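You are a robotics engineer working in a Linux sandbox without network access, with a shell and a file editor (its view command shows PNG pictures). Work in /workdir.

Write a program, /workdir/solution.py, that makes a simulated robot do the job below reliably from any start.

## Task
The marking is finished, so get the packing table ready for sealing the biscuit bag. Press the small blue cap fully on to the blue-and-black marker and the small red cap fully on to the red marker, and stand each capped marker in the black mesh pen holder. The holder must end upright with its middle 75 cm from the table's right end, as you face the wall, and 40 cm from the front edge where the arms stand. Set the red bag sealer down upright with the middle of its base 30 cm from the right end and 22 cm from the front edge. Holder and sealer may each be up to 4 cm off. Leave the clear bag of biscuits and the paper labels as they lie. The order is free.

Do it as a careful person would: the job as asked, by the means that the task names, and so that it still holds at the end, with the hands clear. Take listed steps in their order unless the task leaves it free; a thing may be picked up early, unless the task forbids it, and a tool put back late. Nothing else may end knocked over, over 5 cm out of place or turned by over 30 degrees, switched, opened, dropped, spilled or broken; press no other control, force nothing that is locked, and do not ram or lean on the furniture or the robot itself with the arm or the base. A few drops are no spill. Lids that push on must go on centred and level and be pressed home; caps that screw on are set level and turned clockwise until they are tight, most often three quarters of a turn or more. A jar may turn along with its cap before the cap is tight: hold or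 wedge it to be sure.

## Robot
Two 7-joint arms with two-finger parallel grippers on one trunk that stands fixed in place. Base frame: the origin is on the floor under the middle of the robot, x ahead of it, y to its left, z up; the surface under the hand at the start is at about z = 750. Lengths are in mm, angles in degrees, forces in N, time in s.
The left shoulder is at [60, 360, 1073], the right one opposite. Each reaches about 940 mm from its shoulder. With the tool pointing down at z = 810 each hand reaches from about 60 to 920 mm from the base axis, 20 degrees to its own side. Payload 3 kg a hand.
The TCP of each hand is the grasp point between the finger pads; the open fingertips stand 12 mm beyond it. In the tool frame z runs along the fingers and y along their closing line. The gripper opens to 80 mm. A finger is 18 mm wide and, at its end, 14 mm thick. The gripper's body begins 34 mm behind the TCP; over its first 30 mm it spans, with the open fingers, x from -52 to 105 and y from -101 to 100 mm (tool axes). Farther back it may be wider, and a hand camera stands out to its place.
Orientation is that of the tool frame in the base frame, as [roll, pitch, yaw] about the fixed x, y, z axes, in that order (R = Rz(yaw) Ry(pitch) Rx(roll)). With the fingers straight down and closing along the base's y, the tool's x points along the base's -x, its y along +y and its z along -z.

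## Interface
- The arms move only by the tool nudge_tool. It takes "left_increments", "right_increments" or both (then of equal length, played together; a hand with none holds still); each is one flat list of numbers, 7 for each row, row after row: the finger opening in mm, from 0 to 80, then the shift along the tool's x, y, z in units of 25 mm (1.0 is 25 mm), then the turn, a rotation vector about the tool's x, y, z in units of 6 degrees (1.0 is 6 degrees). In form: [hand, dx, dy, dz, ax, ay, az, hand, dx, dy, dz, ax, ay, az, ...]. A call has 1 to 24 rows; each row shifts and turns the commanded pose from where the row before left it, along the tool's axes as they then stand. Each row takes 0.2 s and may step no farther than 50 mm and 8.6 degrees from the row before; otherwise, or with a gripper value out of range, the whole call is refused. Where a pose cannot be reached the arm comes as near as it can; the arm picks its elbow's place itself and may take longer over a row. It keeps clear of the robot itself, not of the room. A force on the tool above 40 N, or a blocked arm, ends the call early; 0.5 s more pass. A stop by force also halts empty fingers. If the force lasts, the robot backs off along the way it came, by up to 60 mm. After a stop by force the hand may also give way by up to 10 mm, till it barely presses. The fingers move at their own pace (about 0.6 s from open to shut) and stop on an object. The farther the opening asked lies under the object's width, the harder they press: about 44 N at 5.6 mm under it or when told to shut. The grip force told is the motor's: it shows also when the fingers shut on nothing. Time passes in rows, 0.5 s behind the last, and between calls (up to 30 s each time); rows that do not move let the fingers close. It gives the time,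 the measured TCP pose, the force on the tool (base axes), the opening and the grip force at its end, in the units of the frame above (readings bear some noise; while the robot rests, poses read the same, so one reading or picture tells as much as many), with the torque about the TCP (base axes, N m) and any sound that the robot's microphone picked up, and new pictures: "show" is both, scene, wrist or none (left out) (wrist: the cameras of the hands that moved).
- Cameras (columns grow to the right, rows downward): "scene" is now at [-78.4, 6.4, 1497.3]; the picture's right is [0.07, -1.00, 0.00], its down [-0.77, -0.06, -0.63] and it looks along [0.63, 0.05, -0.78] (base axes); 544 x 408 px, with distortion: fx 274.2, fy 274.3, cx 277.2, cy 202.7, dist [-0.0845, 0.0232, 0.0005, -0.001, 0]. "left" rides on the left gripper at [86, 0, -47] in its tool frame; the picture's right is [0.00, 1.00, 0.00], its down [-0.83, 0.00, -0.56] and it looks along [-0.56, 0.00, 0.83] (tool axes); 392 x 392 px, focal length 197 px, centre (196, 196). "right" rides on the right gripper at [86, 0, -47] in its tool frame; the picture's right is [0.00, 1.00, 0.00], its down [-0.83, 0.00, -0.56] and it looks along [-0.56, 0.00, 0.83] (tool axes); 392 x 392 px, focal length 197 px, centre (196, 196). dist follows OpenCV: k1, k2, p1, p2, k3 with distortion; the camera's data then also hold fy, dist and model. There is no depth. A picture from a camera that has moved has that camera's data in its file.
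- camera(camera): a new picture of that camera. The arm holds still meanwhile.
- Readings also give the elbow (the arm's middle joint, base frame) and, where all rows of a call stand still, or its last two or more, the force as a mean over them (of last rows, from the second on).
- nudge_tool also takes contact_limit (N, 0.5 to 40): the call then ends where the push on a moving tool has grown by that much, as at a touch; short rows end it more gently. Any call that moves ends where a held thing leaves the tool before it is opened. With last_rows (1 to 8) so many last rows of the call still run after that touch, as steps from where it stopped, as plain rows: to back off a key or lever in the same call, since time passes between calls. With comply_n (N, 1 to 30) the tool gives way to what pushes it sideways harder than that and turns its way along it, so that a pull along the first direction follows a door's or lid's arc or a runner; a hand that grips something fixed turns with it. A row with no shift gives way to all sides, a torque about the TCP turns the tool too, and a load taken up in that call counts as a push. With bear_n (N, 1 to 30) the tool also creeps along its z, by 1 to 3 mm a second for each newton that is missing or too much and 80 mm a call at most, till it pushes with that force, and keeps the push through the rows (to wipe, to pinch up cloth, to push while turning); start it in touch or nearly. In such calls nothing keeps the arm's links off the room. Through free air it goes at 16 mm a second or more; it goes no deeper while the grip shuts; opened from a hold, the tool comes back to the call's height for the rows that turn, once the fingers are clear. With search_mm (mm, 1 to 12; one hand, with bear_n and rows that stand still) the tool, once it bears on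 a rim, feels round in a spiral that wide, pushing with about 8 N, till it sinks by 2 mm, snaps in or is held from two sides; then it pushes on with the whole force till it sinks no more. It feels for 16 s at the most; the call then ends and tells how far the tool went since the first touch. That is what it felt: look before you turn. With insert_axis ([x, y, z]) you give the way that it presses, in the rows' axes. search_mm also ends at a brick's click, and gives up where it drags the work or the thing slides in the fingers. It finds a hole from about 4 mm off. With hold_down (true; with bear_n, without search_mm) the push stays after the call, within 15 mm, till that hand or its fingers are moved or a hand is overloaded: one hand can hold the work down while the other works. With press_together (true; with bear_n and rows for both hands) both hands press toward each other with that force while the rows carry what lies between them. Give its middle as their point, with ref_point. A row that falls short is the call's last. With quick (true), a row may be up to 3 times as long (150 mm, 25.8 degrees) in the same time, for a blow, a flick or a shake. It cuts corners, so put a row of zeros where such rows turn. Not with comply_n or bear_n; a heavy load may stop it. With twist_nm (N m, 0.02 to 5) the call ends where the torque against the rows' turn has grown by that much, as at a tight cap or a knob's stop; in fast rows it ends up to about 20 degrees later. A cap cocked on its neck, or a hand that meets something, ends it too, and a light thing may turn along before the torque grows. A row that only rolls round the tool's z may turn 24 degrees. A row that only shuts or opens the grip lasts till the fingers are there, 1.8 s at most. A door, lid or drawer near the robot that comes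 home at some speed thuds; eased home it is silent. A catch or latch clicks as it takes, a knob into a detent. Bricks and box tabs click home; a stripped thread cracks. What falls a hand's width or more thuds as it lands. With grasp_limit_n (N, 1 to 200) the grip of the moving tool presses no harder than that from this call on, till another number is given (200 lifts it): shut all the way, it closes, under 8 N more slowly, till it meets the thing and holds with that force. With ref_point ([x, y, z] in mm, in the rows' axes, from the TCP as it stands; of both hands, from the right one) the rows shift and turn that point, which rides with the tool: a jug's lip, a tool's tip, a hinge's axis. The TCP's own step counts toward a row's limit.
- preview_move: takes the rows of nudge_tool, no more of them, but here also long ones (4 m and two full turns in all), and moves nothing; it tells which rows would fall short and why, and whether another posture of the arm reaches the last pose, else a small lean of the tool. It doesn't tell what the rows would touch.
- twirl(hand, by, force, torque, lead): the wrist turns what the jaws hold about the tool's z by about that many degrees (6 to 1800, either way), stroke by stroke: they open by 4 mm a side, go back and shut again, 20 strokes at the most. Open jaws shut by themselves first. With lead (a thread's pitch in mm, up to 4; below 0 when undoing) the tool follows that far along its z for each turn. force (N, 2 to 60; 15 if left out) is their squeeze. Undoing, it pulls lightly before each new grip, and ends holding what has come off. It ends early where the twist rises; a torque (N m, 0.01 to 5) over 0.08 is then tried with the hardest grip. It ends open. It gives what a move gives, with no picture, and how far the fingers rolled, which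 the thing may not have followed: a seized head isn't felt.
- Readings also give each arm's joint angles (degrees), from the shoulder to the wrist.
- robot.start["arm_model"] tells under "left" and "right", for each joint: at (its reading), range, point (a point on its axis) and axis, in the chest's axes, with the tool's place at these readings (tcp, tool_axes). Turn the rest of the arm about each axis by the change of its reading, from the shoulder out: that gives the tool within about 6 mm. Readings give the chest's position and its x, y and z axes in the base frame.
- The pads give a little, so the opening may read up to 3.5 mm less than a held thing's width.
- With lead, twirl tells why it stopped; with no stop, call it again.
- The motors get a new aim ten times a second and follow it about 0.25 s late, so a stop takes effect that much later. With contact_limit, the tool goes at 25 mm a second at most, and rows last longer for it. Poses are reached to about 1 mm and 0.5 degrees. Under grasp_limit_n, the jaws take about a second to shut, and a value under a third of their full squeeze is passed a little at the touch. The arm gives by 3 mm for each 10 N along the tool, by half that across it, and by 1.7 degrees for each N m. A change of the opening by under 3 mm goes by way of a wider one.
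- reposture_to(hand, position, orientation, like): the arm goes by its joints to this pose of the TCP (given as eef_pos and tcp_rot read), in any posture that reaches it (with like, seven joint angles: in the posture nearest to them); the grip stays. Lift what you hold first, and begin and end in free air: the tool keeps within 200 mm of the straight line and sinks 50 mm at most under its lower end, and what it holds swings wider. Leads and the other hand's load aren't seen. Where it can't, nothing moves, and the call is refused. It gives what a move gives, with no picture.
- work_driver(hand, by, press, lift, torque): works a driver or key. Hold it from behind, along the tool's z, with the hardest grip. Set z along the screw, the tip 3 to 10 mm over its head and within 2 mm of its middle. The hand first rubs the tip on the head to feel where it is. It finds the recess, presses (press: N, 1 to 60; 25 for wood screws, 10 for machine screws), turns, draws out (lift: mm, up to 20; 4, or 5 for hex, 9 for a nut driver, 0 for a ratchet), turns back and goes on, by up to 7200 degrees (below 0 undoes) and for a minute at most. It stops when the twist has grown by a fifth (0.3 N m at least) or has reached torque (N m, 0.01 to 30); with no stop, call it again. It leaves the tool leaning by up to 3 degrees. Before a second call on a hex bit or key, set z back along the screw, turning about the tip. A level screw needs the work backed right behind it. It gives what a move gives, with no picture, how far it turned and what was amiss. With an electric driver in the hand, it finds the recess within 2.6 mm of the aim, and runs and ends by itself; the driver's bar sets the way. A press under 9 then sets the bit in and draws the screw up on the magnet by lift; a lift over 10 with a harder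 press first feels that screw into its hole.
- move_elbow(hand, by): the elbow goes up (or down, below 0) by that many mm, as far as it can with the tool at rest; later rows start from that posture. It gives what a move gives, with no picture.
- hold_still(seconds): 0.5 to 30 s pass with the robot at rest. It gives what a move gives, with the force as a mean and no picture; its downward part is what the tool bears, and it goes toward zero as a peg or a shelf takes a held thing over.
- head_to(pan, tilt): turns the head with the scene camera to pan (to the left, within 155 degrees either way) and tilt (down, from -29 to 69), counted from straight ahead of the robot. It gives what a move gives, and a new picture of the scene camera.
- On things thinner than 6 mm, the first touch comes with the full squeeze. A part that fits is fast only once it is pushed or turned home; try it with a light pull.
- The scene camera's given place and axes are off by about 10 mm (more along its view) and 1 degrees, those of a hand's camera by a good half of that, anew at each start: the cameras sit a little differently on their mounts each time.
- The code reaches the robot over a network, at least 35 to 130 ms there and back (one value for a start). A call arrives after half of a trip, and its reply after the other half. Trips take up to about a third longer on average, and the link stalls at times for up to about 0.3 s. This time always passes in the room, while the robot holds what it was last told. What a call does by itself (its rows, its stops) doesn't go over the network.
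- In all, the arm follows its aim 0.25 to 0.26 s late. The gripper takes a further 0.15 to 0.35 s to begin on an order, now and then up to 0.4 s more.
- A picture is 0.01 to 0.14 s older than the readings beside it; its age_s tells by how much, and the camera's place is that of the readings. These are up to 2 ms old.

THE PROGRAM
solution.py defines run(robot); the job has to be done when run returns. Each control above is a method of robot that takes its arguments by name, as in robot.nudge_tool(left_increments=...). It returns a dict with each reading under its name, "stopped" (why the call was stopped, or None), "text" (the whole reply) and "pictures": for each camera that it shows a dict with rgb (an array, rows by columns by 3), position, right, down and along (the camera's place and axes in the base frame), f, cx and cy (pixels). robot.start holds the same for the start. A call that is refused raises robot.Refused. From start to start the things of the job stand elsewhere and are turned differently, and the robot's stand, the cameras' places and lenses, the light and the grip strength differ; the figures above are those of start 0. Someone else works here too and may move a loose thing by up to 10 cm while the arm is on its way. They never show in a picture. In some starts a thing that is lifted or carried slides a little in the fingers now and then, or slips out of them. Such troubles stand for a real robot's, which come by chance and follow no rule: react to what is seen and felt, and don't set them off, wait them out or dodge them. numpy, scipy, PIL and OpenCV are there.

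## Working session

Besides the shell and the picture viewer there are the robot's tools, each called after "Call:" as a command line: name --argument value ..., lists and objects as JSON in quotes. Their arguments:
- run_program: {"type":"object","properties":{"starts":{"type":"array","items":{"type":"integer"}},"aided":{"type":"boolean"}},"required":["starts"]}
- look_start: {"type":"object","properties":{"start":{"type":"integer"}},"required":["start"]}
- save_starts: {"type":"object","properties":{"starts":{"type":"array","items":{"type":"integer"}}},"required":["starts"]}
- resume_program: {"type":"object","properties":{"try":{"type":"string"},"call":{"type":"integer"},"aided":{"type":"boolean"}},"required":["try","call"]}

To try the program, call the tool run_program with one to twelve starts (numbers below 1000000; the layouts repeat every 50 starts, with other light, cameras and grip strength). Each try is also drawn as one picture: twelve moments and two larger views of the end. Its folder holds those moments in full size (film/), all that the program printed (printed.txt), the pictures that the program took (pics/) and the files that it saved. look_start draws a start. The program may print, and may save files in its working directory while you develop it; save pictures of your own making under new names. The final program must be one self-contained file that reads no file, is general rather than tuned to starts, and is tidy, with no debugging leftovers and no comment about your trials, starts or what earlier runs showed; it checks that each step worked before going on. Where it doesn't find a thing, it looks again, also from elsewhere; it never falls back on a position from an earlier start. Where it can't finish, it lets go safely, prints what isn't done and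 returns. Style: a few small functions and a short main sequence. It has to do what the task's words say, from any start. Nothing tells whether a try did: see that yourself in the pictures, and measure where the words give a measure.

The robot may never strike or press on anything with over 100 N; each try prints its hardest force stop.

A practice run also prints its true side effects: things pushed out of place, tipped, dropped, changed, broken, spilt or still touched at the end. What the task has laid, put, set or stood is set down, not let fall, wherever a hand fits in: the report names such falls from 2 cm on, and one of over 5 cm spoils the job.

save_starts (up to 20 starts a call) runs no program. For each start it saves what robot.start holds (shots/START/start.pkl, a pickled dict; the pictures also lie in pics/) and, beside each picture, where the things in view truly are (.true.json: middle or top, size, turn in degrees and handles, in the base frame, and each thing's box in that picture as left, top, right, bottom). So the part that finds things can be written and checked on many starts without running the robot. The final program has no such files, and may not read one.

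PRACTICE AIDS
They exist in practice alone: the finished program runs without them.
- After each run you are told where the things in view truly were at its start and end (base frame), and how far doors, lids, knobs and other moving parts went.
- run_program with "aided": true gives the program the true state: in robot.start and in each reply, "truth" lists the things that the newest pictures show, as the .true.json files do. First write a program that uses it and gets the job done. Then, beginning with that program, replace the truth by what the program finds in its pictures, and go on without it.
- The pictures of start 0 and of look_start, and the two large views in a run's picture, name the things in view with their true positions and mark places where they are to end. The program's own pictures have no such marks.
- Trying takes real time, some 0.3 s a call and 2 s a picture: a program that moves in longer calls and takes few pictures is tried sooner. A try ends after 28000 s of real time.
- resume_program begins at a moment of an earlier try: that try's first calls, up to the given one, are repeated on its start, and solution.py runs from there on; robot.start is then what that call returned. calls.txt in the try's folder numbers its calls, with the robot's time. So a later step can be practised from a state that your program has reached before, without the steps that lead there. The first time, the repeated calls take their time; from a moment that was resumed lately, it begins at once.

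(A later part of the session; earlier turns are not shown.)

```bash
cd /workdir; sed -n 321,600p dev/p3_job.py
```

```text
    stand_by(arm.other)
    pick(arm, thing, onward=lambda G: [raised(G, 45), raised(pose(spots[0] - thing.pose[:3, 3]) @ G, 45)])
    lift = LIFT
    if thing.kind == "sealer" and bag is not None and cord_crosses(cell.views, bag):
        lift = CORD_LIFT
        arm.move(raised(arm.taken_at, lift), 10)
    set_down(arm, product(spots + swing, (0, 20, -20, 45, -45, 90, -90)), lift)
    sight(cell, thing, [arm.look()])


def handy_places(arm, thing):
    """Free spots, each with a turn, at which this arm could take the thing for its work."""
    def awkward(spot, turn):
        return min((awkwardness(arm, G) for G in grasps(thing, shifted(thing.pose, spot, turn) @ thing.pose)[:4]
                    if arm.can_do([raised(G, HOVER), G], 15, JAWS[thing.kind], [thing, arm.other])), default=np.inf)

    places = list(product(free_spots(arm.cell)[:20:2], range(-150, 181, 30)))
    costs = [awkward(*place) + number / 6 for number, place in enumerate(places)]
    return [places[number] for number in np.argsort(costs) if costs[number] < np.inf]


def make_handy(arm, thing):
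    """Move a rod that the arm cannot take as it lies to a better place, or else make room round it."""
    cell, places = arm.cell, handy_places(arm, thing)
    for wanted, helper in product([places[:1], places[4:5], []] if places else [], (arm, arm.other)):
        moves = [np.eye(4)] + [shifted(thing.pose, *place) for place in wanted]
        lay_down(helper)
        stand_by(helper.other)
        with suppress(NoWay):
            pick(helper, thing, True, lambda G: [raised(move @ G, 45) for move in moves])
        if helper.load:
            return set_down(helper, places)
    return make_room(arm, thing)


def make_room(arm, thing):
    """Move the holder or the sealer away from a rod, if that frees a grasp."""
    def free_grasps(without):
        return sum(arm.can_do([raised(G, HOVER), G], 4, JAWS[thing.kind], [thing, arm.other, without])
                   for G in grasps(thing, thing.pose) + grasps(thing, thing.pose, True))

    big = max((None, arm.cell.things["holder"], arm.cell.things["sealer"]), key=free_grasps)
    if big is None:
        raise Setback(f"the {thing.name} cannot be reached")
    away = heading(big.pose[:3, 3] - thing.pose[:3, 3])
    spots = [big.pose[:3, 3] + pose(turn=Z * (away + turn))[:3, 0] * 110 for turn in (0, 40, -40, 80, -80)]
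    carry(arm.cell, big, sorted(spots, key=lambda spot: max(0, norm(spot[:2]) - 820)))


def fetch(arm, thing):
    """Have a marker or a cap in this hand, gripped so that it can be worked with."""
    for _ in range(3):
        if arm.load is thing:
            return
        lay_down(arm)
        stand_by(arm.other)
        try:
            pick(arm, thing)
        except NoWay:
            make_handy(arm, thing)
    if arm.load is not thing:
        raise Setback(f"the {thing.name} cannot be reached")


# ---------------------------------------------------------------- capping and standing a marker

STAND_OFF = 44.0
# Sideways shifts with which the cap is offered, in the marker's frame; both are measured anew at each (0, 0).
OFFERS = ((0, 0), (0, 2), (0, -2), (0, 0), (1.8, 1), (-1.8, -1), (1.8, -1), (-1.8, 1), (0, 0), (0, 3.8), (0, -3.8))


def cap_hand(cell, marker_pose, roll, gap, aside=(0, 0)):
    """The left hand's pose that puts the cap this far before its seat on the marker."""
    return marker_pose @ pose((*aside, gap), Z * roll) @ SEATED @ inv(cell.left.hold)


def meet(cell):
    """Bring marker and cap face to face, low over free table, the hands crossed; returns the roll between them."""
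    left, right = cell.left, cell.right
    for margin, height, spot, roll in product((25, 8), (85, 150), free_spots(cell, film=0), (-90, 90)):
        T = aimed(spot + Z * height, Y + Z, Z)
        mine = T @ inv(right.hold)
        way = [cap_hand(cell, T, roll, *at) for at in ((STAND_OFF + 30,), side_view(roll), (STAND_OFF,), (-10,))]
        if (right.can_do([mine, mine @ pose(Z * -50)], margin, 25, [left])
                and left.can_do(way, margin, 10, [right])):
            with suppress(NoWay):
                left.reach([way])
                right.reach([[mine]])
                return roll
    raise NoWay("no room to bring the hands together")


def side_view(roll):
    return 32, (-36, -30 * np.sign(roll))


def measure_holds(cell, roll, afresh):
    """Each hand's camera shows how the other one's rod sits between the fingers.

    The cap shows less well, so how it was picked up still counts, unless it is to be measured afresh.
    """
    left, right = cell.left, cell.right
    marker_views = []
    for at in (side_view(roll), (STAND_OFF,)):
        left.move(cap_hand(cell, right.pose @ right.hold, roll, *at))
        own = left.look()
        marker_views.append(own.relative_to(right.pose))
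    cap_views = [view.relative_to(left.pose) for view in (own, right.look())]
    before = right.hold, left.hold
    right.hold = find_hold(right.load.shape, marker_views, right.hold, (16, 6), 21)
    DBG('hold', right, before[0])
    seen = find_hold(left.load.shape, cap_views, left.hold, (8, 10), 12 if afresh else 0)
    if not afresh:
        seen[0, 3] = (seen[0, 3] + left.hold[0, 3]) / 2
    left.hold = seen
    DBG('hold', left, before[1])


def gap_left(cell):
    """How far the cap still is from its seat."""
    return (inv(cell.right.pose @ cell.right.hold) @ cell.left.pose @ cell.left.hold)[2, 3] - CAP_SEAT


def press_cap_on(cell, roll):
    """Feel the tip into the cap and press until it snaps home; returns whether it did."""
    left, right = cell.left, cell.right
    cell.snapped = False
    for number, aside in enumerate(OFFERS):
        if aside == (0, 0):
            measure_holds(cell, roll, number > 0 or is_lying(left.taken_at @ left.hold))
        marker = right.pose @ right.hold
        left.settle(cap_hand(cell, marker, roll, 30, aside))
        if not left.move(cap_hand(cell, marker, roll, 16, aside), 2, contact_limit=3) or gap_left(cell) < 19:
            for force in (13, 10):
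                left.move(cap_hand(cell, marker, roll, -14, aside), 2, contact_limit=force)
                DBG('press', left, aside, gap_left(cell), cell.snapped)
                if cell.snapped and abs(left.read("force") @ marker[:3, 2]) > 8:
                    break
        if cell.snapped:
            left.move(pose(marker[:3, 2] * abs(left.read("force") @ marker[:3, 2]) / 3) @ left.pose)
            return True
        DBG('miss', left, aside, gap_left(cell))
        left.move(cap_hand(cell, marker, roll, 34, aside), 8)
    return False


def cap_marker(cell, marker, cap):
    """Put a marker's cap on, and leave the marker hanging by its cap from the left hand."""
    left, right = cell.left, cell.right
    for arm, thing in ((right, marker), (left, cap)) * 2:
        fetch(arm, thing)
    if left.load is not cap:
        raise Setback("the hands keep getting in each other's way")
    stand_by(right)
    if not press_cap_on(cell, meet(cell)):
        if is_lying(left.taken_at @ left.hold):
            left.hold = left.hold @ END_FOR_END
        raise Setback(f"the {cap.name} did not go on")
    marker.set_capped(True)
    right.load = None
    left.load, left.hold = marker, centred(left.hold @ inv(SEATED))
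    left.taken_at = hand_down(left.pose[:3, 3], -90, -55)
    right.set_fingers(26)
    right.move(right.pose @ pose(Z * -50))


def ways_in(cell):
    """For each free corner of the holder: poses of the marker above the rim, and leaning in that corner."""
    left, holder = cell.left, cell.things["holder"].pose
    toward = left.shoulder - holder[:3, 3]
    feet = [holder @ pose(turn=Z * corner) @ pose((21, 0, HOLDER_FLOOR + 0.8), Y * 11) for corner in range(45, 360, 90)]
    feet = [T for T in feet if all(apart(T @ pose(Z * TIP), other.pose) > 30 for other in cell.stowed())]
    ways = []
    for slant, foot, roll in product((0, 16), feet, range(0, 360, 30)):
        above = pose(turn=np.cross(Z, toward) / norm(toward[:2]) * slant) @ foot
        above[:3, 3] = foot[:3, 3] + Z * 108
        way = [T @ pose(Z * TIP, Z * roll) for T in (above, foot)]
        ways.append((slant + awkwardness(left, way[1] @ inv(left.hold)), way))
    return [way for _, way in sorted(ways, key=lambda pair: pair[0])]


def side_look(cell):
    """A view of the holder and of the marker above it, from the right hand and along the left one's closing line."""
    line, holder = cell.left.pose[:3, 1], cell.things["holder"].pose[:3, 3]
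    yaw = heading(line * np.sign(line @ (holder - cell.right.shoulder)))
    cell.right.opening = OPEN
    cell.right.reach([[hand_down(holder + place(pose(turn=Z * (yaw + off)), (-back, 0, up)), yaw + off, pitch)]
                      for off, (back, up, pitch) in product((0, -20, 20, -40, 40, -60, 60),
                                                            ((230, 300, 25), (260, 380, 20), (320, 400, 25)))])
    return cell.right.look()


def stand_marker(cell, marker):
    """Lower the marker that hangs from the left hand into the holder and let it go."""
    left, holder = cell.left, cell.things["holder"]
    for _ in range(4):
        stand_by(cell.right)
        ways = ways_in(cell)
        way = ways[left.reach([[T @ inv(left.hold) for T in way] for way in ways], [holder])]
        before, hold, views = holder.pose, left.hold, [side_look(cell), left.look()]
        sight(cell, holder, views)
        left.hold = find_hold(marker.shape, [view.relative_to(left.pose) for view in views], hold, (6, 10), 48)
        DBG('hold', left, hold)
        if apart(before, holder.pose) > 10 or apart(hold, left.hold) > 10:
            continue
        above, goal = (pose(holder.pose[:3, 3] - before[:3, 3]) @ T @ inv(left.hold) for T in way)
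        left.settle(above, 2)
        high = touch_down(left, goal, 2)
        DBG('floor', left, high)
        if abs(high) < 13:
            marker.in_holder = inv(holder.pose) @ left.pose @ left.hold
            let_go(left)
            if not shows_in_holder(cell, marker, [cell.right.look(), left.look()], needed=1):
                raise Setback(f"the {marker.name} is not seen in the holder")
            return
        left.move(above)
    raise Setback(f"the {marker.name} did not go into the holder")


# ---------------------------------------------------------------- the job

ROUNDS, TRIES = 30, 7


def do(cell, thing):
    if thing.kind != "marker":
        return carry(cell, thing, [cell.goal(thing)])
    if thing.capped:
        fetch(cell.left, thing)
    else:
        cap_marker(cell, thing, cell.things[f"{thing.colour} cap"])
    return stand_marker(cell, thing)


def undone(cell):
    """The things that are not yet as they should be, in the order of the work."""
    def in_place(thing):
        if thing.kind == "marker":
            return thing.in_holder is not None
        return thing.pose is not None and norm(thing.pose[:3, 3] - cell.goal(thing)) < 24

    things = [cell.things[name] for name in ("holder", "blue marker", "red marker", "sealer")]
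    return [thing for thing in things if not in_place(thing)]


def recover(cell):
    for arm in (cell.left, cell.right):
        lay_down(arm)
        with suppress(cell.robot.Refused):
            withdraw(arm)


def run(robot):
    cell, tries, troubled = Cell(robot), Counter(), False
    DBG('cell', cell)
    for _ in range(ROUNDS):
        try:
            if troubled:
                recover(cell)
                troubled = False
            survey(cell)
            work = [thing for thing in undone(cell) if tries[thing] < TRIES]
            if not work:
                break
            for thing in sorted(work, key=lambda thing: tries[thing] // 3):
                tries[thing] += 1
                do(cell, thing)
        except (Setback, robot.Refused) as setback:
            DBG('setback', cell.left, setback)
            troubled = True
    if troubled:
        with suppress(Setback, robot.Refused):
            recover(cell)
    left_over = ", ".join(thing.name for thing in undone(cell))
    print(f"Not done: {left_over}." if left_over else "The table is ready.")
```

Call:
run_program --starts '[80,81,82,83,84,85,86,87,88,89]'

```text
start 80: the program ran to its end; ended at 271 s after 148 calls; force stops 0; side effects: none; picture: runs/031_start80/film.png
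truly, at the start (base frame, mm): mesh pen holder middle [658.0, 365.0, 796.0], turned -55.0 degrees; packing table top [690.0, 100.0, 750.0], turned -90.0 degrees; blue marker pen middle [405.0, 180.0, 755.0], turned -90.0 degrees; red marker pen middle [535.0, -150.0, 755.0], turned -90.0 degrees; bag sealer middle [672.0, -227.0, 789.0], turned -100.0 degrees; sealer arm middle [684.0, -158.0, 919.0], turned to 0.1 degrees (shut 0.0, open 70.0); red marker cap middle [570.0, -100.0, 763.0], turned -90.0 degrees; sealer timer dial middle [651.0, -353.0, 780.0], turned to 77.1 degrees (shut 0.0, open 270.0); sticky label middle [570.0, 287.0, 752.0], turned -59.0 degrees; blue marker cap middle [600.0, 200.0, 763.0], turned -90.0 degrees; chocolate tart middle [560.0, 18.0, 766.0], turned -33.0 degrees; pillow biscuit middle [544.0, -6.0, 755.0], turned -102.0 degrees; pillow biscuit middle [569.0, 11.0, 755.0], turned -11.0 degrees; pillow biscuit middle [549.0, 14.0, 755.0], turned -68.0 degrees; pillow biscuit middle [584.0, 30.0, 755.0], turned -60.0 degrees; biscuit bag middle [607.0, 51.0, 755.0]
truly, at the end (base frame, mm): mesh pen holder middle [751.0, 184.0, 796.0], turned -55.0 degrees; packing table top [690.0, 100.0, 750.0], turned -90.0 degrees; blue marker pen middle [759.0, 222.0, 818.0], turned 172.0 degrees; red marker pen middle [714.0, 190.0, 817.0], turned -44.0 degrees; bag sealer middle [571.0, -266.0, 789.0], turned -100.0 degrees; sealer arm middle [583.0, -197.0, 920.0], turned to 0.0 degrees (shut 0.0, open 70.0); red marker cap middle [697.0, 194.0, 871.0], turned -91.0 degrees; sticky label middle [570.0, 287.0, 752.0], turned -59.0 degrees; blue marker cap middle [759.0, 237.0, 872.0], turned -76.0 degrees; sealer timer dial middle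 [550.0, -392.0, 780.0], turned to 77.1 degrees (shut 0.0, open 270.0); pillow biscuit middle [540.0, 66.0, 767.0], turned 23.0 degrees; pillow biscuit middle [509.0, 71.0, 755.0], turned -69.0 degrees; pillow biscuit middle [527.0, 65.0, 755.0], turned 16.0 degrees; chocolate tart middle [554.0, 68.0, 756.0], turned -72.0 degrees; pillow biscuit middle [534.0, 44.0, 765.0], turned 32.0 degrees; pillow biscuit middle [532.0, 50.0, 755.0], turned 27.0 degrees
truly, parts that move: sealer arm turns from 0 (shut) to 70 (open) degrees: 0.1 at the start, -0 to 0.1 on the way, 0 at the end; sealer timer dial turns from 0 (shut) to 270 (open) degrees: 77.1 at the start, 77.1 to 77.1 on the way, 77.1 at the end; sealer switch pin slides from 0 (shut) to 5 (open) mm: -0 at the start, -0 to -0 on the way, -0 at the end
109 press (0, 0) 1.1 False F [ 1.5 -0.9 -1.4]
The table is ready.
calls 148 pics 30 cpu 25

start 81: the program ran to its end; ended at 257 s after 135 calls; force stops 0; side effects: none; picture: runs/031_start81/film.png
truly, at the start (base frame, mm): mesh pen holder middle [761.0, 224.0, 796.0], turned 54.0 degrees; packing table top [740.0, 50.0, 750.0], turned -90.0 degrees; blue marker pen middle [455.0, 130.0, 755.0], turned -90.0 degrees; red marker pen middle [585.0, -200.0, 755.0], turned -90.0 degrees; bag sealer middle [764.0, -437.0, 789.0], turned -102.0 degrees; sealer arm middle [779.0, -368.0, 919.0], turned to 0.1 degrees (shut 0.0, open 70.0); sticky label middle [619.0, 237.0, 752.0], turned -59.0 degrees; blue marker cap middle [650.0, 150.0, 763.0], turned -90.0 degrees; pillow biscuit middle [590.0, 16.0, 767.0], turned 23.0 degrees; pillow biscuit middle [559.0, 21.0, 755.0], turned -69.0 degrees; pillow biscuit middle [577.0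, 15.0, 755.0], turned 16.0 degrees; chocolate tart middle [604.0, 18.0, 756.0], turned -72.0 degrees; pillow biscuit middle [584.0, -6.0, 765.0], turned 32.0 degrees; pillow biscuit middle [582.0, 0.0, 755.0], turned 27.0 degrees; red marker cap middle [620.0, -150.0, 763.0], turned -90.0 degrees; pillow biscuit middle [637.0, 4.0, 755.0], turned -52.0 degrees
truly, at the end (base frame, mm): mesh pen holder middle [798.0, 132.0, 796.0], turned 54.0 degrees; packing table top [740.0, 50.0, 750.0], turned -90.0 degrees; blue marker pen middle [759.0, 126.0, 818.0], turned 173.0 degrees; red marker pen middle [792.0, 170.0, 818.0], turned 1.0 degrees; bag sealer middle [618.0, -323.0, 789.0], turned -103.0 degrees; sealer arm middle [634.0, -255.0, 919.0], turned to 0.3 degrees (shut 0.0, open 70.0); sticky label middle [619.0, 237.0, 752.0], turned -59.0 degrees; sealer timer dial middle [590.0, -448.0, 780.0], turned to 77.1 degrees (shut 0.0, open 270.0); blue marker cap middle [745.0, 124.0, 872.0], turned -88.0 degrees; red marker cap middle [789.0, 186.0, 872.0], turned -70.0 degrees; pillow biscuit middle [594.0, -56.0, 755.0], turned -102.0 degrees; chocolate tart middle [610.0, -32.0, 766.0], turned -33.0 degrees; pillow biscuit middle [559.0, 21.0, 755.0], turned -69.0 degrees; pillow biscuit middle [590.0, 16.0, 767.0], turned 23.0 degrees; pillow biscuit middle [634.0, -20.0, 755.0], turned -60.0 degrees
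truly, parts that move: sealer arm turns from 0 (shut) to 70 (open) degrees: 0.1 at the start, -0 to 0.3 on the way, 0.3 at the end; sealer switch pin slides from 0 (shut) to 5 (open) mm: -0 at the start, -0 to -0 on the way, -0 at the end; sealer timer dial turns from 0 (shut) to 270 (open) degrees: 77.1 at the start, 77.1 to 77.1 on the way, 77.1 at the end
The table is ready.
calls 135 pics 30 cpu 21

start 82: the program ran to its end; ended at 270 s after 141 calls; force stops 0; side effects: none; picture: runs/031_start82/film.png
truly, at the start (base frame, mm): mesh pen holder middle [649.0, 287.0, 796.0], turned -151.0 degrees; packing table top [640.0, 50.0, 750.0], turned -90.0 degrees; blue marker pen middle [355.0, 130.0, 755.0], turned -90.0 degrees; red marker pen middle [485.0, -200.0, 755.0], turned -90.0 degrees; bag sealer middle [630.0, -314.0, 789.0], turned 174.0 degrees; sealer arm middle [700.0, -321.0, 919.0], turned to 0.1 degrees (shut 0.0, open 70.0); sealer timer dial middle [503.0, -302.0, 780.0], turned to 77.1 degrees (shut 0.0, open 270.0); red marker cap middle [520.0, -150.0, 763.0], turned -90.0 degrees; blue marker cap middle [550.0, 150.0, 763.0], turned -90.0 degrees; sticky label middle [519.0, 237.0, 752.0], turned -59.0 degrees; backing paper middle [519.0, 237.0, 750.0], turned -59.0 degrees; pillow biscuit middle [494.0, -56.0, 755.0], turned -102.0 degrees; chocolate tart middle [510.0, -32.0, 766.0], turned -33.0 degrees; pillow biscuit middle [499.0, -36.0, 755.0], turned -68.0 degrees; pillow biscuit middle [514.0, -23.0, 755.0], turned 17.0 degrees; pillow biscuit middle [534.0, -20.0, 755.0], turned -60.0 degrees
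truly, at the end (base frame, mm): mesh pen holder middle [699.0, 132.0, 796.0], turned -151.0 degrees; packing table top [640.0, 50.0, 750.0], turned -90.0 degrees; blue marker pen middle [711.0, 169.0, 818.0], turned 168.0 degrees; red marker pen middle [663.0, 143.0, 818.0], turned -76.0 degrees; bag sealer middle [524.0, -321.0, 789.0], turned 174.0 degrees; sealer arm middle [594.0, -328.0, 920.0], turned to 0.1 degrees (shut 0.0, open 70.0); red marker cap middle [647.0, 147.0, 871.0], turned -98.0 degrees; blue marker cap middle [714.0, 184.0, 872.0], turned -83.0 degrees; sticky label middle [519.0, 237.0, 752.0], turned -59.0 degrees; sealer timer dial middle [397.0, -307.0, 780.0], turned to 77.1 degrees (shut 0.0, open 270.0); pillow biscuit middle [490.0, 16.0, 767.0], turned 23.0 degrees; pillow biscuit middle [459.0, 21.0, 755.0], turned -69.0 degrees; chocolate tart middle [504.0, 18.0, 756.0], turned -72.0 degrees; pillow biscuit middle [477.0, 15.0, 755.0], turned 16.0 degrees; chocolate tart middle [510.0, -32.0, 766.0], turned -33.0 degrees; pillow biscuit middle [484.0, -6.0, 765.0], turned 32.0 degrees
truly, parts that move: sealer arm turns from 0 (shut) to 70 (open) degrees: 0.1 at the start, -0 to 0.5 on the way, 0.1 at the end; sealer timer dial turns from 0 (shut) to 270 (open) degrees: 77.1 at the start, 77.1 to 77.1 on the way, 77.1 at the end; sealer switch pin slides from 0 (shut) to 5 (open) mm: -0 at the start, -0 to -0 on the way, -0 at the end
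The table is ready.
calls 141 pics 30 cpu 24

start 83: the program ran to its end; ended at 267 s after 143 calls; force stops 0; side effects: none; picture: runs/031_start83/film.png
truly, at the start (base frame, mm): mesh pen holder middle [704.0, 272.0, 796.0], turned -56.0 degrees; packing table top [690.0, 100.0, 750.0], turned -90.0 degrees; blue marker pen middle [405.0, 180.0, 755.0], turned -90.0 degrees; red marker pen middle [535.0, -150.0, 755.0], turned -90.0 degrees; bag sealer middle [702.0, -270.0, 789.0], turned -146.0 degrees; sealer arm middle [760.0, -230.0, 919.0], turned to 0.1 degrees (shut 0.0, open 70.0); blue marker cap middle [600.0, 200.0, 763.0], turned -90.0 degrees; sealer timer dial middle [596.0, -342.0, 780.0], turned to 77.1 degrees (shut 0.0, open 270.0); sticky label middle [569.0, 287.0, 752.0], turned -59.0 degrees; backing paper middle [569.0, 287.0, 750.0], turned -59.0 degrees; red marker cap middle [570.0, -100.0, 763.0], turned -90.0 degrees; pillow biscuit middle [540.0, 66.0, 767.0], turned 23.0 degrees; chocolate tart middle [554.0, 68.0, 756.0], turned -72.0 degrees; pillow biscuit middle [509.0, 71.0, 755.0], turned -69.0 degrees; pillow biscuit middle [527.0, 65.0, 755.0], turned 16.0 degrees; pillow biscuit middle [534.0, 44.0, 765.0], turned 32.0 degrees
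truly, at the end (base frame, mm): mesh pen holder middle [752.0, 186.0, 796.0], turned -54.0 degrees; packing table top [690.0, 100.0, 750.0], turned -90.0 degrees; blue marker pen middle [758.0, 225.0, 818.0], turned 156.0 degrees; red marker pen middle [714.0, 193.0, 818.0], turned -42.0 degrees; bag sealer middle [566.0, -269.0, 789.0], turned -146.0 degrees; sealer arm middle [623.0, -230.0, 919.0], turned to 1.0 degrees (shut 0.0, open 70.0); red marker cap middle [698.0, 195.0, 871.0], turned -89.0 degrees; sticky label middle [569.0, 287.0, 752.0], turned -59.0 degrees; blue marker cap middle [761.0, 239.0, 872.0], turned -76.0 degrees; sealer timer dial middle [460.0, -341.0, 780.0], turned to 77.1 degrees (shut 0.0, open 270.0); pillow biscuit middle [540.0, 66.0, 767.0], turned 23.0 degrees; pillow biscuit middle [509.0, 71.0, 755.0], turned -69.0 degrees; pillow biscuit middle [527.0, 65.0, 755.0], turned 16.0 degrees; chocolate tart middle [554.0, 68.0, 756.0], turned -72.0 degrees; pillow biscuit middle [534.0, 44.0, 765.0], turned 32.0 degrees; pillow biscuit middle [532.0, 50.0, 755.0], turned 27.0 degrees
truly, parts that move: sealer arm turns from 0 (shut) to 70 (open) degrees: 0.1 at the start, -0 to 1 on the way, 1 at the end; sealer timer dial turns from 0 (shut) to 270 (open) degrees: 77.1 at the start, 77.1 to 77.1 on the way, 77.1 at the end; sealer switch pin slides from 0 (shut) to 5 (open) mm: -0 at the start, -0 to -0 on the way, -0 at the end
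The table is ready.
calls 143 pics 30 cpu 25

start 84: the program ran to its end; ended at 272 s after 141 calls; force stops 0; side effects: none; picture: runs/031_start84/film.png
truly, at the start (base frame, mm): mesh pen holder middle [589.0, 162.0, 796.0], turned -180.0 degrees; packing table top [640.0, 0.0, 750.0], turned -90.0 degrees; blue marker pen middle [355.0, 80.0, 755.0], turned -90.0 degrees; red marker pen middle [485.0, -250.0, 755.0], turned -90.0 degrees; bag sealer middle [673.0, -337.0, 789.0], turned -73.0 degrees; sealer arm middle [653.0, -270.0, 919.0], turned to 0.1 degrees (shut 0.0, open 70.0); blue marker cap middle [550.0, 100.0, 763.0], turned -90.0 degrees; sticky label middle [519.0, 187.0, 752.0], turned -59.0 degrees; backing paper middle [519.0, 187.0, 750.0], turned -59.0 degrees; red marker cap middle [520.0, -200.0, 763.0], turned -90.0 degrees; pillow biscuit middle [494.0, -106.0, 755.0], turned -102.0 degrees; biscuit bag middle [557.0, -49.0, 755.0]; chocolate tart middle [510.0, -82.0, 766.0], turned -33.0 degrees; pillow biscuit middle [537.0, -46.0, 755.0], turned -52.0 degrees; pillow biscuit middle [490.0, -34.0, 767.0], turned 23.0 degrees; chocolate tart middle [504.0, -32.0, 756.0], turned -72.0 degrees
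truly, at the end (base frame, mm): mesh pen holder middle [703.0, 85.0, 796.0], turned -179.0 degrees; packing table top [640.0, 0.0, 750.0], turned -90.0 degrees; blue marker pen middle [675.0, 111.0, 818.0], turned 169.0 degrees; red marker pen middle [676.0, 56.0, 818.0], turned -8.0 degrees; bag sealer middle [525.0, -377.0, 789.0], turned -73.0 degrees; sealer arm middle [504.0, -309.0, 920.0], turned to -0.0 degrees (shut 0.0, open 70.0); sticky label middle [519.0, 187.0, 752.0], turned -59.0 degrees; red marker cap middle [665.0, 46.0, 872.0], turned -38.0 degrees; chocolate tart middle [510.0, -82.0, 766.0], turned -33.0 degrees; pillow biscuit middle [494.0, -106.0, 755.0], turned -102.0 degrees; pillow biscuit middle [534.0, -70.0, 755.0], turned -60.0 degrees; biscuit bag middle [557.0, -49.0, 755.0]; pillow biscuit middle [522.0, -55.0, 755.0], turned -2.0 degrees; pillow biscuit middle [537.0, -46.0, 755.0], turned -52.0 degrees; pillow biscuit middle [484.0, -56.0, 765.0], turned 32.0 degrees; pillow biscuit middle [504.0, -60.0, 755.0], turned 20.0 degrees
truly, parts that move: sealer arm turns from 0 (shut) to 70 (open) degrees: 0.1 at the start, 0 to 0.1 on the way, -0 at the end; sealer timer dial turns from 0 (shut) to 270 (open) degrees: 77.1 at the start, 77.1 to 77.1 on the way, 77.1 at the end
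The table is ready.
calls 141 pics 30 cpu 21

start 85: the program ran to its end; ended at 263 s after 136 calls; force stops 0; side effects: none; picture: runs/031_start85/film.png
truly, at the start (base frame, mm): mesh pen holder middle [737.0, 341.0, 796.0], turned -59.0 degrees; packing table top [740.0, 100.0, 750.0], turned -90.0 degrees; blue marker pen middle [455.0, 180.0, 755.0], turned -90.0 degrees; red marker pen middle [585.0, -150.0, 755.0], turned -90.0 degrees; bag sealer middle [785.0, -264.0, 789.0], turned -78.0 degrees; sealer arm middle [771.0, -195.0, 919.0], turned to 0.1 degrees (shut 0.0, open 70.0); sticky label middle [620.0, 287.0, 752.0], turned -59.0 degrees; blue marker cap middle [650.0, 200.0, 763.0], turned -90.0 degrees; red marker cap middle [620.0, -100.0, 763.0], turned -90.0 degrees; pillow biscuit middle [594.0, -6.0, 755.0], turned -102.0 degrees; chocolate tart middle [610.0, 18.0, 766.0], turned -33.0 degrees; pillow biscuit middle [590.0, 66.0, 767.0], turned 23.0 degrees; pillow biscuit middle [599.0, 14.0, 755.0], turned -68.0 degrees; pillow biscuit middle [559.0, 70.0, 755.0], turned -69.0 degrees; pillow biscuit middle [577.0, 65.0, 755.0], turned 16.0 degrees; chocolate tart middle [604.0, 68.0, 756.0], turned -72.0 degrees
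truly, at the end (base frame, mm): mesh pen holder middle [799.0, 186.0, 796.0], turned -58.0 degrees; packing table top [740.0, 100.0, 750.0], turned -90.0 degrees; blue marker pen middle [808.0, 224.0, 818.0], turned -174.0 degrees; red marker pen middle [791.0, 148.0, 818.0], turned -5.0 degrees; bag sealer middle [621.0, -276.0, 789.0], turned -79.0 degrees; sealer arm middle [607.0, -207.0, 919.0], turned to 0.1 degrees (shut 0.0, open 70.0); sealer timer dial middle [646.0, -401.0, 780.0], turned to 77.1 degrees (shut 0.0, open 270.0); sticky label middle [620.0, 287.0, 752.0], turned -59.0 degrees; blue marker cap middle [812.0, 239.0, 872.0], turned -79.0 degrees; pillow biscuit middle [559.0, 70.0, 755.0], turned -69.0 degrees; pillow biscuit middle [590.0, 66.0, 767.0], turned 23.0 degrees; red marker cap middle [787.0, 134.0, 872.0], turned -66.0 degrees; pillow biscuit middle [577.0, 65.0, 755.0], turned 16.0 degrees; chocolate tart middle [604.0, 68.0, 756.0], turned -72.0 degrees; pillow biscuit middle [584.0, 44.0, 765.0], turned 32.0 degrees; pillow biscuit middle [582.0, 50.0, 755.0], turned 27.0 degrees
truly, parts that move: sealer arm turns from 0 (shut) to 70 (open) degrees: 0.1 at the start, -0 to 0.1 on the way, 0.1 at the end; sealer timer dial turns from 0 (shut) to 270 (open) degrees: 77.1 at the start, 77.1 to 77.1 on the way, 77.1 at the end; sealer switch pin slides from 0 (shut) to 5 (open) mm: -0 at the start, -0 to -0 on the way, -0 at the end
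The table is ready.
calls 136 pics 30 cpu 23

start 86: the program ran to its end; ended at 264 s after 142 calls; force stops 0; side effects: none; picture: runs/031_start86/film.png
truly, at the start (base frame, mm): mesh pen holder middle [729.0, 132.0, 796.0], turned -95.0 degrees; packing table top [740.0, 0.0, 750.0], turned -90.0 degrees; blue marker pen middle [455.0, 80.0, 755.0], turned -90.0 degrees; red marker pen middle [585.0, -250.0, 755.0], turned -90.0 degrees; bag sealer middle [770.0, -515.0, 789.0], turned -109.0 degrees; sealer arm middle [793.0, -449.0, 919.0], turned to 0.1 degrees (shut 0.0, open 70.0); red marker cap middle [620.0, -200.0, 763.0], turned -90.0 degrees; sticky label middle [619.0, 187.0, 752.0], turned -59.0 degrees; backing paper middle [619.0, 187.0, 750.0], turned -59.0 degrees; blue marker cap middle [650.0, 100.0, 763.0], turned -90.0 degrees; pillow biscuit middle [594.0, -106.0, 755.0], turned -102.0 degrees; chocolate tart middle [610.0, -82.0, 766.0], turned -33.0 degrees; pillow biscuit middle [599.0, -86.0, 755.0], turned -68.0 degrees; pillow biscuit middle [590.0, -34.0, 767.0], turned 23.0 degrees; pillow biscuit middle [584.0, -67.0, 755.0], turned -3.0 degrees; pillow biscuit middle [584.0, -56.0, 765.0], turned 32.0 degrees
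truly, at the end (base frame, mm): mesh pen holder middle [800.0, 85.0, 796.0], turned -96.0 degrees; packing table top [740.0, 0.0, 750.0], turned -90.0 degrees; blue marker pen middle [776.0, 115.0, 818.0], turned 160.0 degrees; red marker pen middle [770.0, 60.0, 818.0], turned -20.0 degrees; bag sealer middle [619.0, -378.0, 789.0], turned -109.0 degrees; sealer arm middle [643.0, -312.0, 919.0], turned to 0.1 degrees (shut 0.0, open 70.0); sticky label middle [619.0, 187.0, 752.0], turned -59.0 degrees; blue marker cap middle [766.0, 126.0, 872.0], turned -90.0 degrees; chocolate tart middle [610.0, -82.0, 766.0], turned -33.0 degrees; pillow biscuit middle [594.0, -106.0, 755.0], turned -102.0 degrees; pillow biscuit middle [584.0, -56.0, 765.0], turned 32.0 degrees; pillow biscuit middle [634.0, -70.0, 755.0], turned -60.0 degrees; pillow biscuit middle [584.0, -67.0, 755.0], turned -3.0 degrees; pillow biscuit middle [604.0, -60.0, 755.0], turned 20.0 degrees; pillow biscuit middle [622.0, -55.0, 755.0], turned -2.0 degrees; pillow biscuit middle [590.0, -34.0, 767.0], turned 23.0 degrees
truly, parts that move: sealer arm turns from 0 (shut) to 70 (open) degrees: 0.1 at the start, -0 to 0.1 on the way, 0.1 at the end; sealer switch pin slides from 0 (shut) to 5 (open) mm: -0 at the start, -0 to -0 on the way, -0 at the end; sealer timer dial turns from 0 (shut) to 270 (open) degrees: 77.1 at the start, 77.1 to 77.1 on the way, 77.1 at the end
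The table is ready.
calls 142 pics 30 cpu 19

start 87: the program ran to its end; ended at 272 s after 146 calls; force stops 0; side effects: none; picture: runs/031_start87/film.png
truly, at the start (base frame, mm): mesh pen holder middle [752.0, 341.0, 796.0], turned 93.0 degrees; packing table top [740.0, 50.0, 750.0], turned -90.0 degrees; blue marker pen middle [455.0, 130.0, 755.0], turned -90.0 degrees; red marker pen middle [585.0, -200.0, 755.0], turned -90.0 degrees; bag sealer middle [860.0, -197.0, 789.0], turned -57.0 degrees; sealer arm middle [822.0, -138.0, 919.0], turned to 0.1 degrees (shut 0.0, open 70.0); sticky label middle [620.0, 237.0, 752.0], turned -59.0 degrees; backing paper middle [620.0, 237.0, 750.0], turned -59.0 degrees; blue marker cap middle [650.0, 150.0, 763.0], turned -90.0 degrees; chocolate tart middle [610.0, -32.0, 766.0], turned -33.0 degrees; pillow biscuit middle [594.0, -56.0, 755.0], turned -102.0 degrees; pillow biscuit middle [634.0, -20.0, 755.0], turned -60.0 degrees; pillow biscuit middle [584.0, -6.0, 765.0], turned 32.0 degrees; pillow biscuit middle [604.0, -10.0, 755.0], turned 20.0 degrees; pillow biscuit middle [622.0, -5.0, 755.0], turned -2.0 degrees; pillow biscuit middle [584.0, -17.0, 755.0], turned -3.0 degrees
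truly, at the end (base frame, mm): mesh pen holder middle [799.0, 130.0, 796.0], turned 94.0 degrees; packing table top [740.0, 50.0, 750.0], turned -90.0 degrees; blue marker pen middle [770.0, 156.0, 818.0], turned 179.0 degrees; red marker pen middle [774.0, 102.0, 818.0], turned -28.0 degrees; bag sealer middle [633.0, -326.0, 789.0], turned -56.0 degrees; sealer arm middle [594.0, -268.0, 920.0], turned to 0.0 degrees (shut 0.0, open 70.0); sticky label middle [620.0, 237.0, 752.0], turned -59.0 degrees; blue marker cap middle [758.0, 165.0, 872.0], turned -77.0 degrees; red marker cap middle [764.0, 89.0, 871.0], turned -60.0 degrees; pillow biscuit middle [594.0, -56.0, 755.0], turned -102.0 degrees; chocolate tart middle [610.0, -32.0, 766.0], turned -33.0 degrees; pillow biscuit middle [559.0, 20.0, 755.0], turned -69.0 degrees; pillow biscuit middle [590.0, 16.0, 767.0], turned 23.0 degrees
truly, parts that move: sealer arm turns from 0 (shut) to 70 (open) degrees: 0.1 at the start, -0 to 0.1 on the way, 0 at the end; sealer timer dial turns from 0 (shut) to 270 (open) degrees: 77.1 at the start, 77.1 to 77.1 on the way, 77.1 at the end
The table is ready.
calls 146 pics 30 cpu 23

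start 88: the program ran to its end; ended at 330 s after 175 calls; force stops 0; side effects: none; picture: runs/031_start88/film.png
truly, at the start (base frame, mm): mesh pen holder middle [646.0, 274.0, 796.0], turned -27.0 degrees; packing table top [640.0, 0.0, 750.0], turned -90.0 degrees; blue marker pen middle [355.0, 80.0, 755.0], turned -89.0 degrees; red marker pen middle [485.0, -250.0, 755.0], turned -90.0 degrees; bag sealer middle [737.0, -336.0, 789.0], turned -57.0 degrees; sealer arm middle [698.0, -277.0, 919.0], turned to 0.1 degrees (shut 0.0, open 70.0); sticky label middle [519.0, 187.0, 752.0], turned -59.0 degrees; backing paper middle [519.0, 187.0, 750.0], turned -59.0 degrees; blue marker cap middle [550.0, 100.0, 763.0], turned -90.0 degrees; red marker cap middle [520.0, -200.0, 763.0], turned -90.0 degrees; pillow biscuit middle [490.0, -34.0, 767.0], turned 23.0 degrees; pillow biscuit middle [494.0, -106.0, 755.0], turned -102.0 degrees; chocolate tart middle [504.0, -32.0, 756.0], turned -72.0 degrees; chocolate tart middle [510.0, -81.0, 766.0], turned -33.0 degrees; pillow biscuit middle [459.0, -29.0, 755.0], turned -69.0 degrees; pillow biscuit middle [477.0, -35.0, 755.0], turned 15.0 degrees
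truly, at the end (base frame, mm): mesh pen holder middle [698.0, 82.0, 796.0], turned -27.0 degrees; packing table top [640.0, 0.0, 750.0], turned -90.0 degrees; blue marker pen middle [686.0, 119.0, 818.0], turned -47.0 degrees; red marker pen middle [661.0, 69.0, 818.0], turned -43.0 degrees; bag sealer middle [526.0, -371.0, 789.0], turned -57.0 degrees; sealer arm middle [487.0, -312.0, 920.0], turned to -0.0 degrees (shut 0.0, open 70.0); blue marker cap middle [681.0, 132.0, 872.0], turned -80.0 degrees; red marker cap middle [647.0, 65.0, 872.0], turned -65.0 degrees; sticky label middle [519.0, 187.0, 752.0], turned -59.0 degrees; pillow biscuit middle [535.0, -86.0, 755.0], turned -2.0 degrees; pillow biscuit middle [517.0, -91.0, 756.0], turned -64.0 degrees; pillow biscuit middle [494.0, -106.0, 755.0], turned -102.0 degrees; chocolate tart middle [506.0, -77.0, 762.0], turned -18.0 degrees; pillow biscuit middle [543.0, -66.0, 755.0], turned -69.0 degrees; pillow biscuit middle [528.0, -68.0, 755.0], turned 22.0 degrees; biscuit bag middle [557.0, -49.0, 755.0]
truly, parts that move: sealer arm turns from 0 (shut) to 70 (open) degrees: 0.1 at the start, -0 to 0.1 on the way, -0 at the end; sealer timer dial turns from 0 (shut) to 270 (open) degrees: 77.1 at the start, 77.1 to 77.1 on the way, 77.1 at the end
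37 SETBACK the blue marker was missed do>do>cap_marker>fetch>pick
The table is ready.
calls 175 pics 35 cpu 21

start 89: the program ran to its end; ended at 272 s after 134 calls; force stops 0; side effects: none; picture: runs/031_start89/film.png
truly, at the start (base frame, mm): mesh pen holder middle [736.0, 164.0, 796.0], turned -92.0 degrees; packing table top [740.0, 0.0, 750.0], turned -90.0 degrees; blue marker pen middle [455.0, 80.0, 755.0], turned -90.0 degrees; red marker pen middle [585.0, -250.0, 755.0], turned -90.0 degrees; bag sealer middle [755.0, -343.0, 789.0], turned -106.0 degrees; sealer arm middle [774.0, -275.0, 919.0], turned to 0.1 degrees (shut 0.0, open 70.0); sticky label middle [619.0, 187.0, 752.0], turned -59.0 degrees; backing paper middle [619.0, 187.0, 750.0], turned -59.0 degrees; blue marker cap middle [650.0, 100.0, 763.0], turned -90.0 degrees; red marker cap middle [620.0, -200.0, 763.0], turned -90.0 degrees; sealer timer dial middle [720.0, -466.0, 780.0], turned to 77.1 degrees (shut 0.0, open 270.0); pillow biscuit middle [590.0, -34.0, 767.0], turned 23.0 degrees; pillow biscuit middle [594.0, -106.0, 755.0], turned -102.0 degrees; chocolate tart middle [604.0, -32.0, 756.0], turned -72.0 degrees; chocolate tart middle [610.0, -82.0, 766.0], turned -33.0 degrees; pillow biscuit middle [559.0, -29.0, 755.0], turned -69.0 degrees
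truly, at the end (base frame, mm): mesh pen holder middle [797.0, 92.0, 796.0], turned -92.0 degrees; packing table top [740.0, 0.0, 750.0], turned -90.0 degrees; blue marker pen middle [771.0, 119.0, 818.0], turned 143.0 degrees; red marker pen middle [769.0, 65.0, 818.0], turned -20.0 degrees; bag sealer middle [613.0, -372.0, 789.0], turned -106.0 degrees; sealer arm middle [632.0, -304.0, 920.0], turned to -0.0 degrees (shut 0.0, open 70.0); sticky label middle [619.0, 187.0, 752.0], turned -59.0 degrees; blue marker cap middle [759.0, 132.0, 871.0], turned -87.0 degrees; pillow biscuit middle [594.0, -106.0, 755.0], turned -102.0 degrees; chocolate tart middle [610.0, -82.0, 766.0], turned -33.0 degrees; pillow biscuit middle [634.0, -70.0, 755.0], turned -60.0 degrees; pillow biscuit middle [584.0, -56.0, 765.0], turned 32.0 degrees; pillow biscuit middle [584.0, -67.0, 755.0], turned -3.0 degrees; pillow biscuit middle [604.0, -60.0, 755.0], turned 20.0 degrees; pillow biscuit middle [622.0, -55.0, 755.0], turned -2.0 degrees; pillow biscuit middle [590.0, -34.0, 767.0], turned 23.0 degrees
truly, parts that move: sealer arm turns from 0 (shut) to 70 (open) degrees: 0.1 at the start, -0 to 0.1 on the way, -0 at the end; sealer timer dial turns from 0 (shut) to 270 (open) degrees: 77.1 at the start, 77.1 to 77.1 on the way, 77.1 at the end; sealer switch pin slides from 0 (shut) to 5 (open) mm: -0 at the start, -0 to -0 on the way, -0 at the end
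The table is ready.
calls 134 pics 30 cpu 20
```

View /workdir/runs/031_start88/film.png

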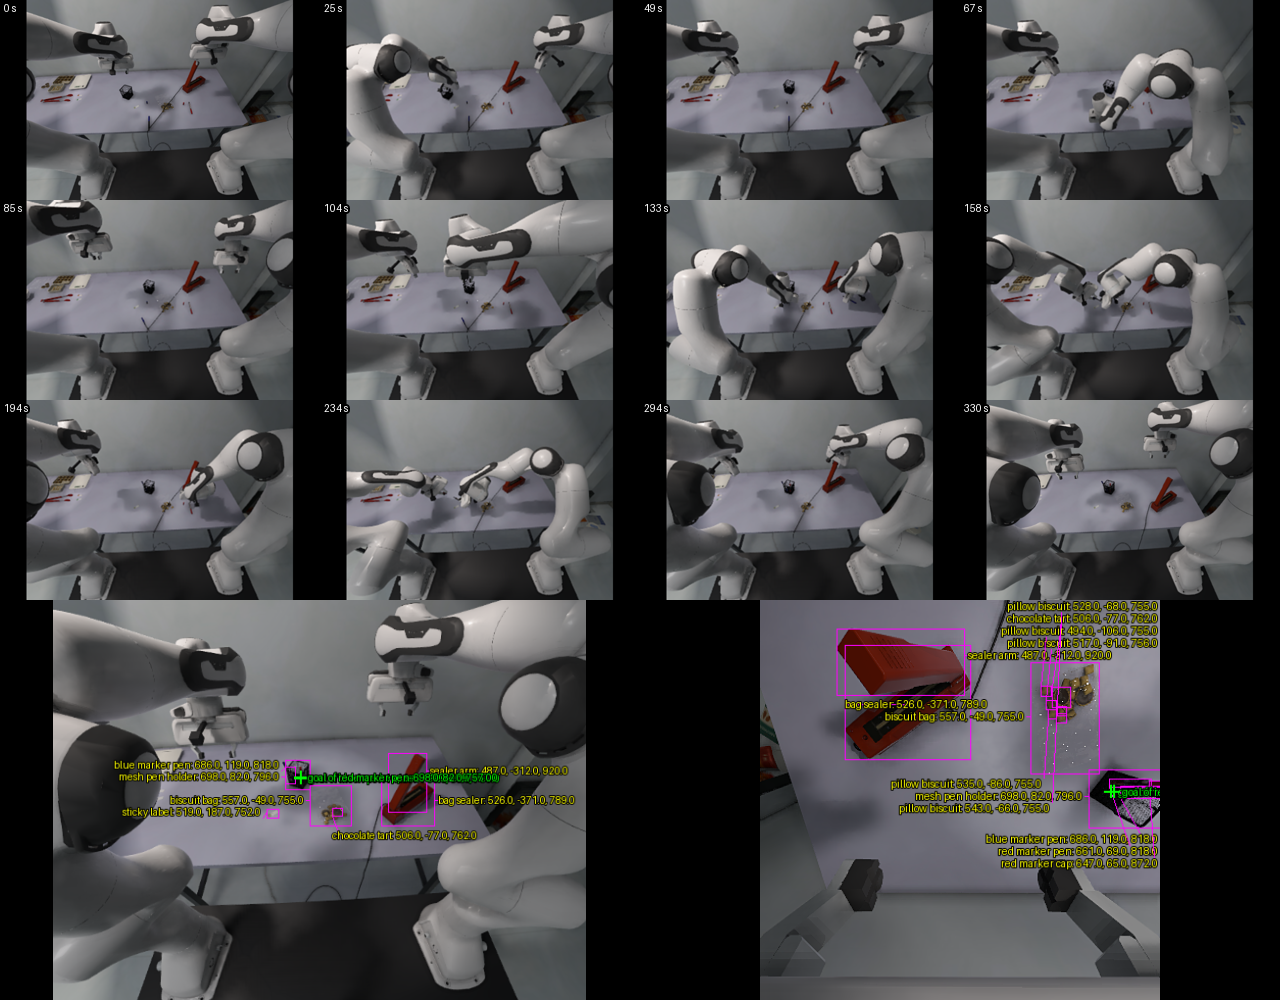

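```bash
cd /workdir; ls runs/031_start88 runs/031_start88/film; cat dev/t_moved.py; cat dev/t_pics.py; cat dev/calls.py
```

```text
runs/031_start88:
calls.txt
film
film.png
log.pkl
pics
printed.txt
solution.py

runs/031_start88/film:
00_0s.png
01_25s.png
02_49s.png
03_67s.png
04_85s.png
05_104s.png
06_133s.png
07_158s.png
08_194s.png
09_234s.png
10_294s.png
11_330s.png
"""print finds that differ from the belief, and weak fits: python t_moved.py 'glob'"""
from c_hold import *
def go(run):
    S=own(run); fi=S.find; out=[]; low={}
    def find(thing,views,*a):
        before=thing.pose; T=fi(thing,views,*a); d=getattr(thing,'dbg',None)
        if T is None: out.append(f'{len(S.SPY.log)} {thing.name} NOT FOUND {d}')
        elif before is not None and S.apart(before,T)>12: out.append(f'{len(S.SPY.log)} {thing.name} moved {(T[:2,3]-before[:2,3]).round()} {float(d[0])}')
        if T is not None: low[thing.kind]=min(low.get(thing.kind,(9,)),(float(d[0]),int(d[1])))
        return T
    S.find=find; S.DBG=lambda *a:None; S.print=lambda *a:None
    S.SPY=S._Spy(Replay(run))
    try: S._run(S.SPY)
    except End as e: out.append(str(e))
    print(run[-11:],low,out,flush=True)
for g in sys.argv[1:]:
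    for run in sorted(glob.glob(g)): go(run)
"""python t_pics.py RUN cols scale n1 n2 ... : pictures of camera calls (log numbering)"""
from util import *
start,log=pickle.load(open(sys.argv[1]+'/log.pkl','rb')); ims=[]; sc=float(sys.argv[3])
for n in sys.argv[4:]:
    p=list(log[int(n)-1][2]['pictures'].values())[0]; im=p['rgb'].astype(float); im=(im/np.median(im)*140).clip(0,255).astype(np.uint8)
    im=cv2.resize(im[...,::-1],None,fx=sc,fy=sc,interpolation=cv2.INTER_CUBIC); cv2.putText(im,n,(3,15),0,.5,(0,255,255),1); ims.append(im)
tile(ims,int(sys.argv[2]),'/workdir/tmp/f.png')
"""python dev/calls.py RUN first last: one line a call"""
from util import *
start,log=pickle.load(open(sys.argv[1]+'/log.pkl','rb'))
for i in range(int(sys.argv[2])-1,min(len(log),int(sys.argv[3]))):
    n,k,r=log[i]
    if n!='nudge_tool': print(i+1,n,k); continue
    for h in ('left','right'):
        if h+'_increments' in k:
            print(i+1,h[0],len(k[h+'_increments'])//7,r[h+'_eef_pos'],r[h+'_tcp_rot'],'F',r[h+'_force'],'T',r[h+'_ft_torque'],'w',r[h+'_gripper_width'],r[h+'_grip_force'],k.get('contact_limit',''),(r['stopped'] or '')[14:60])
```

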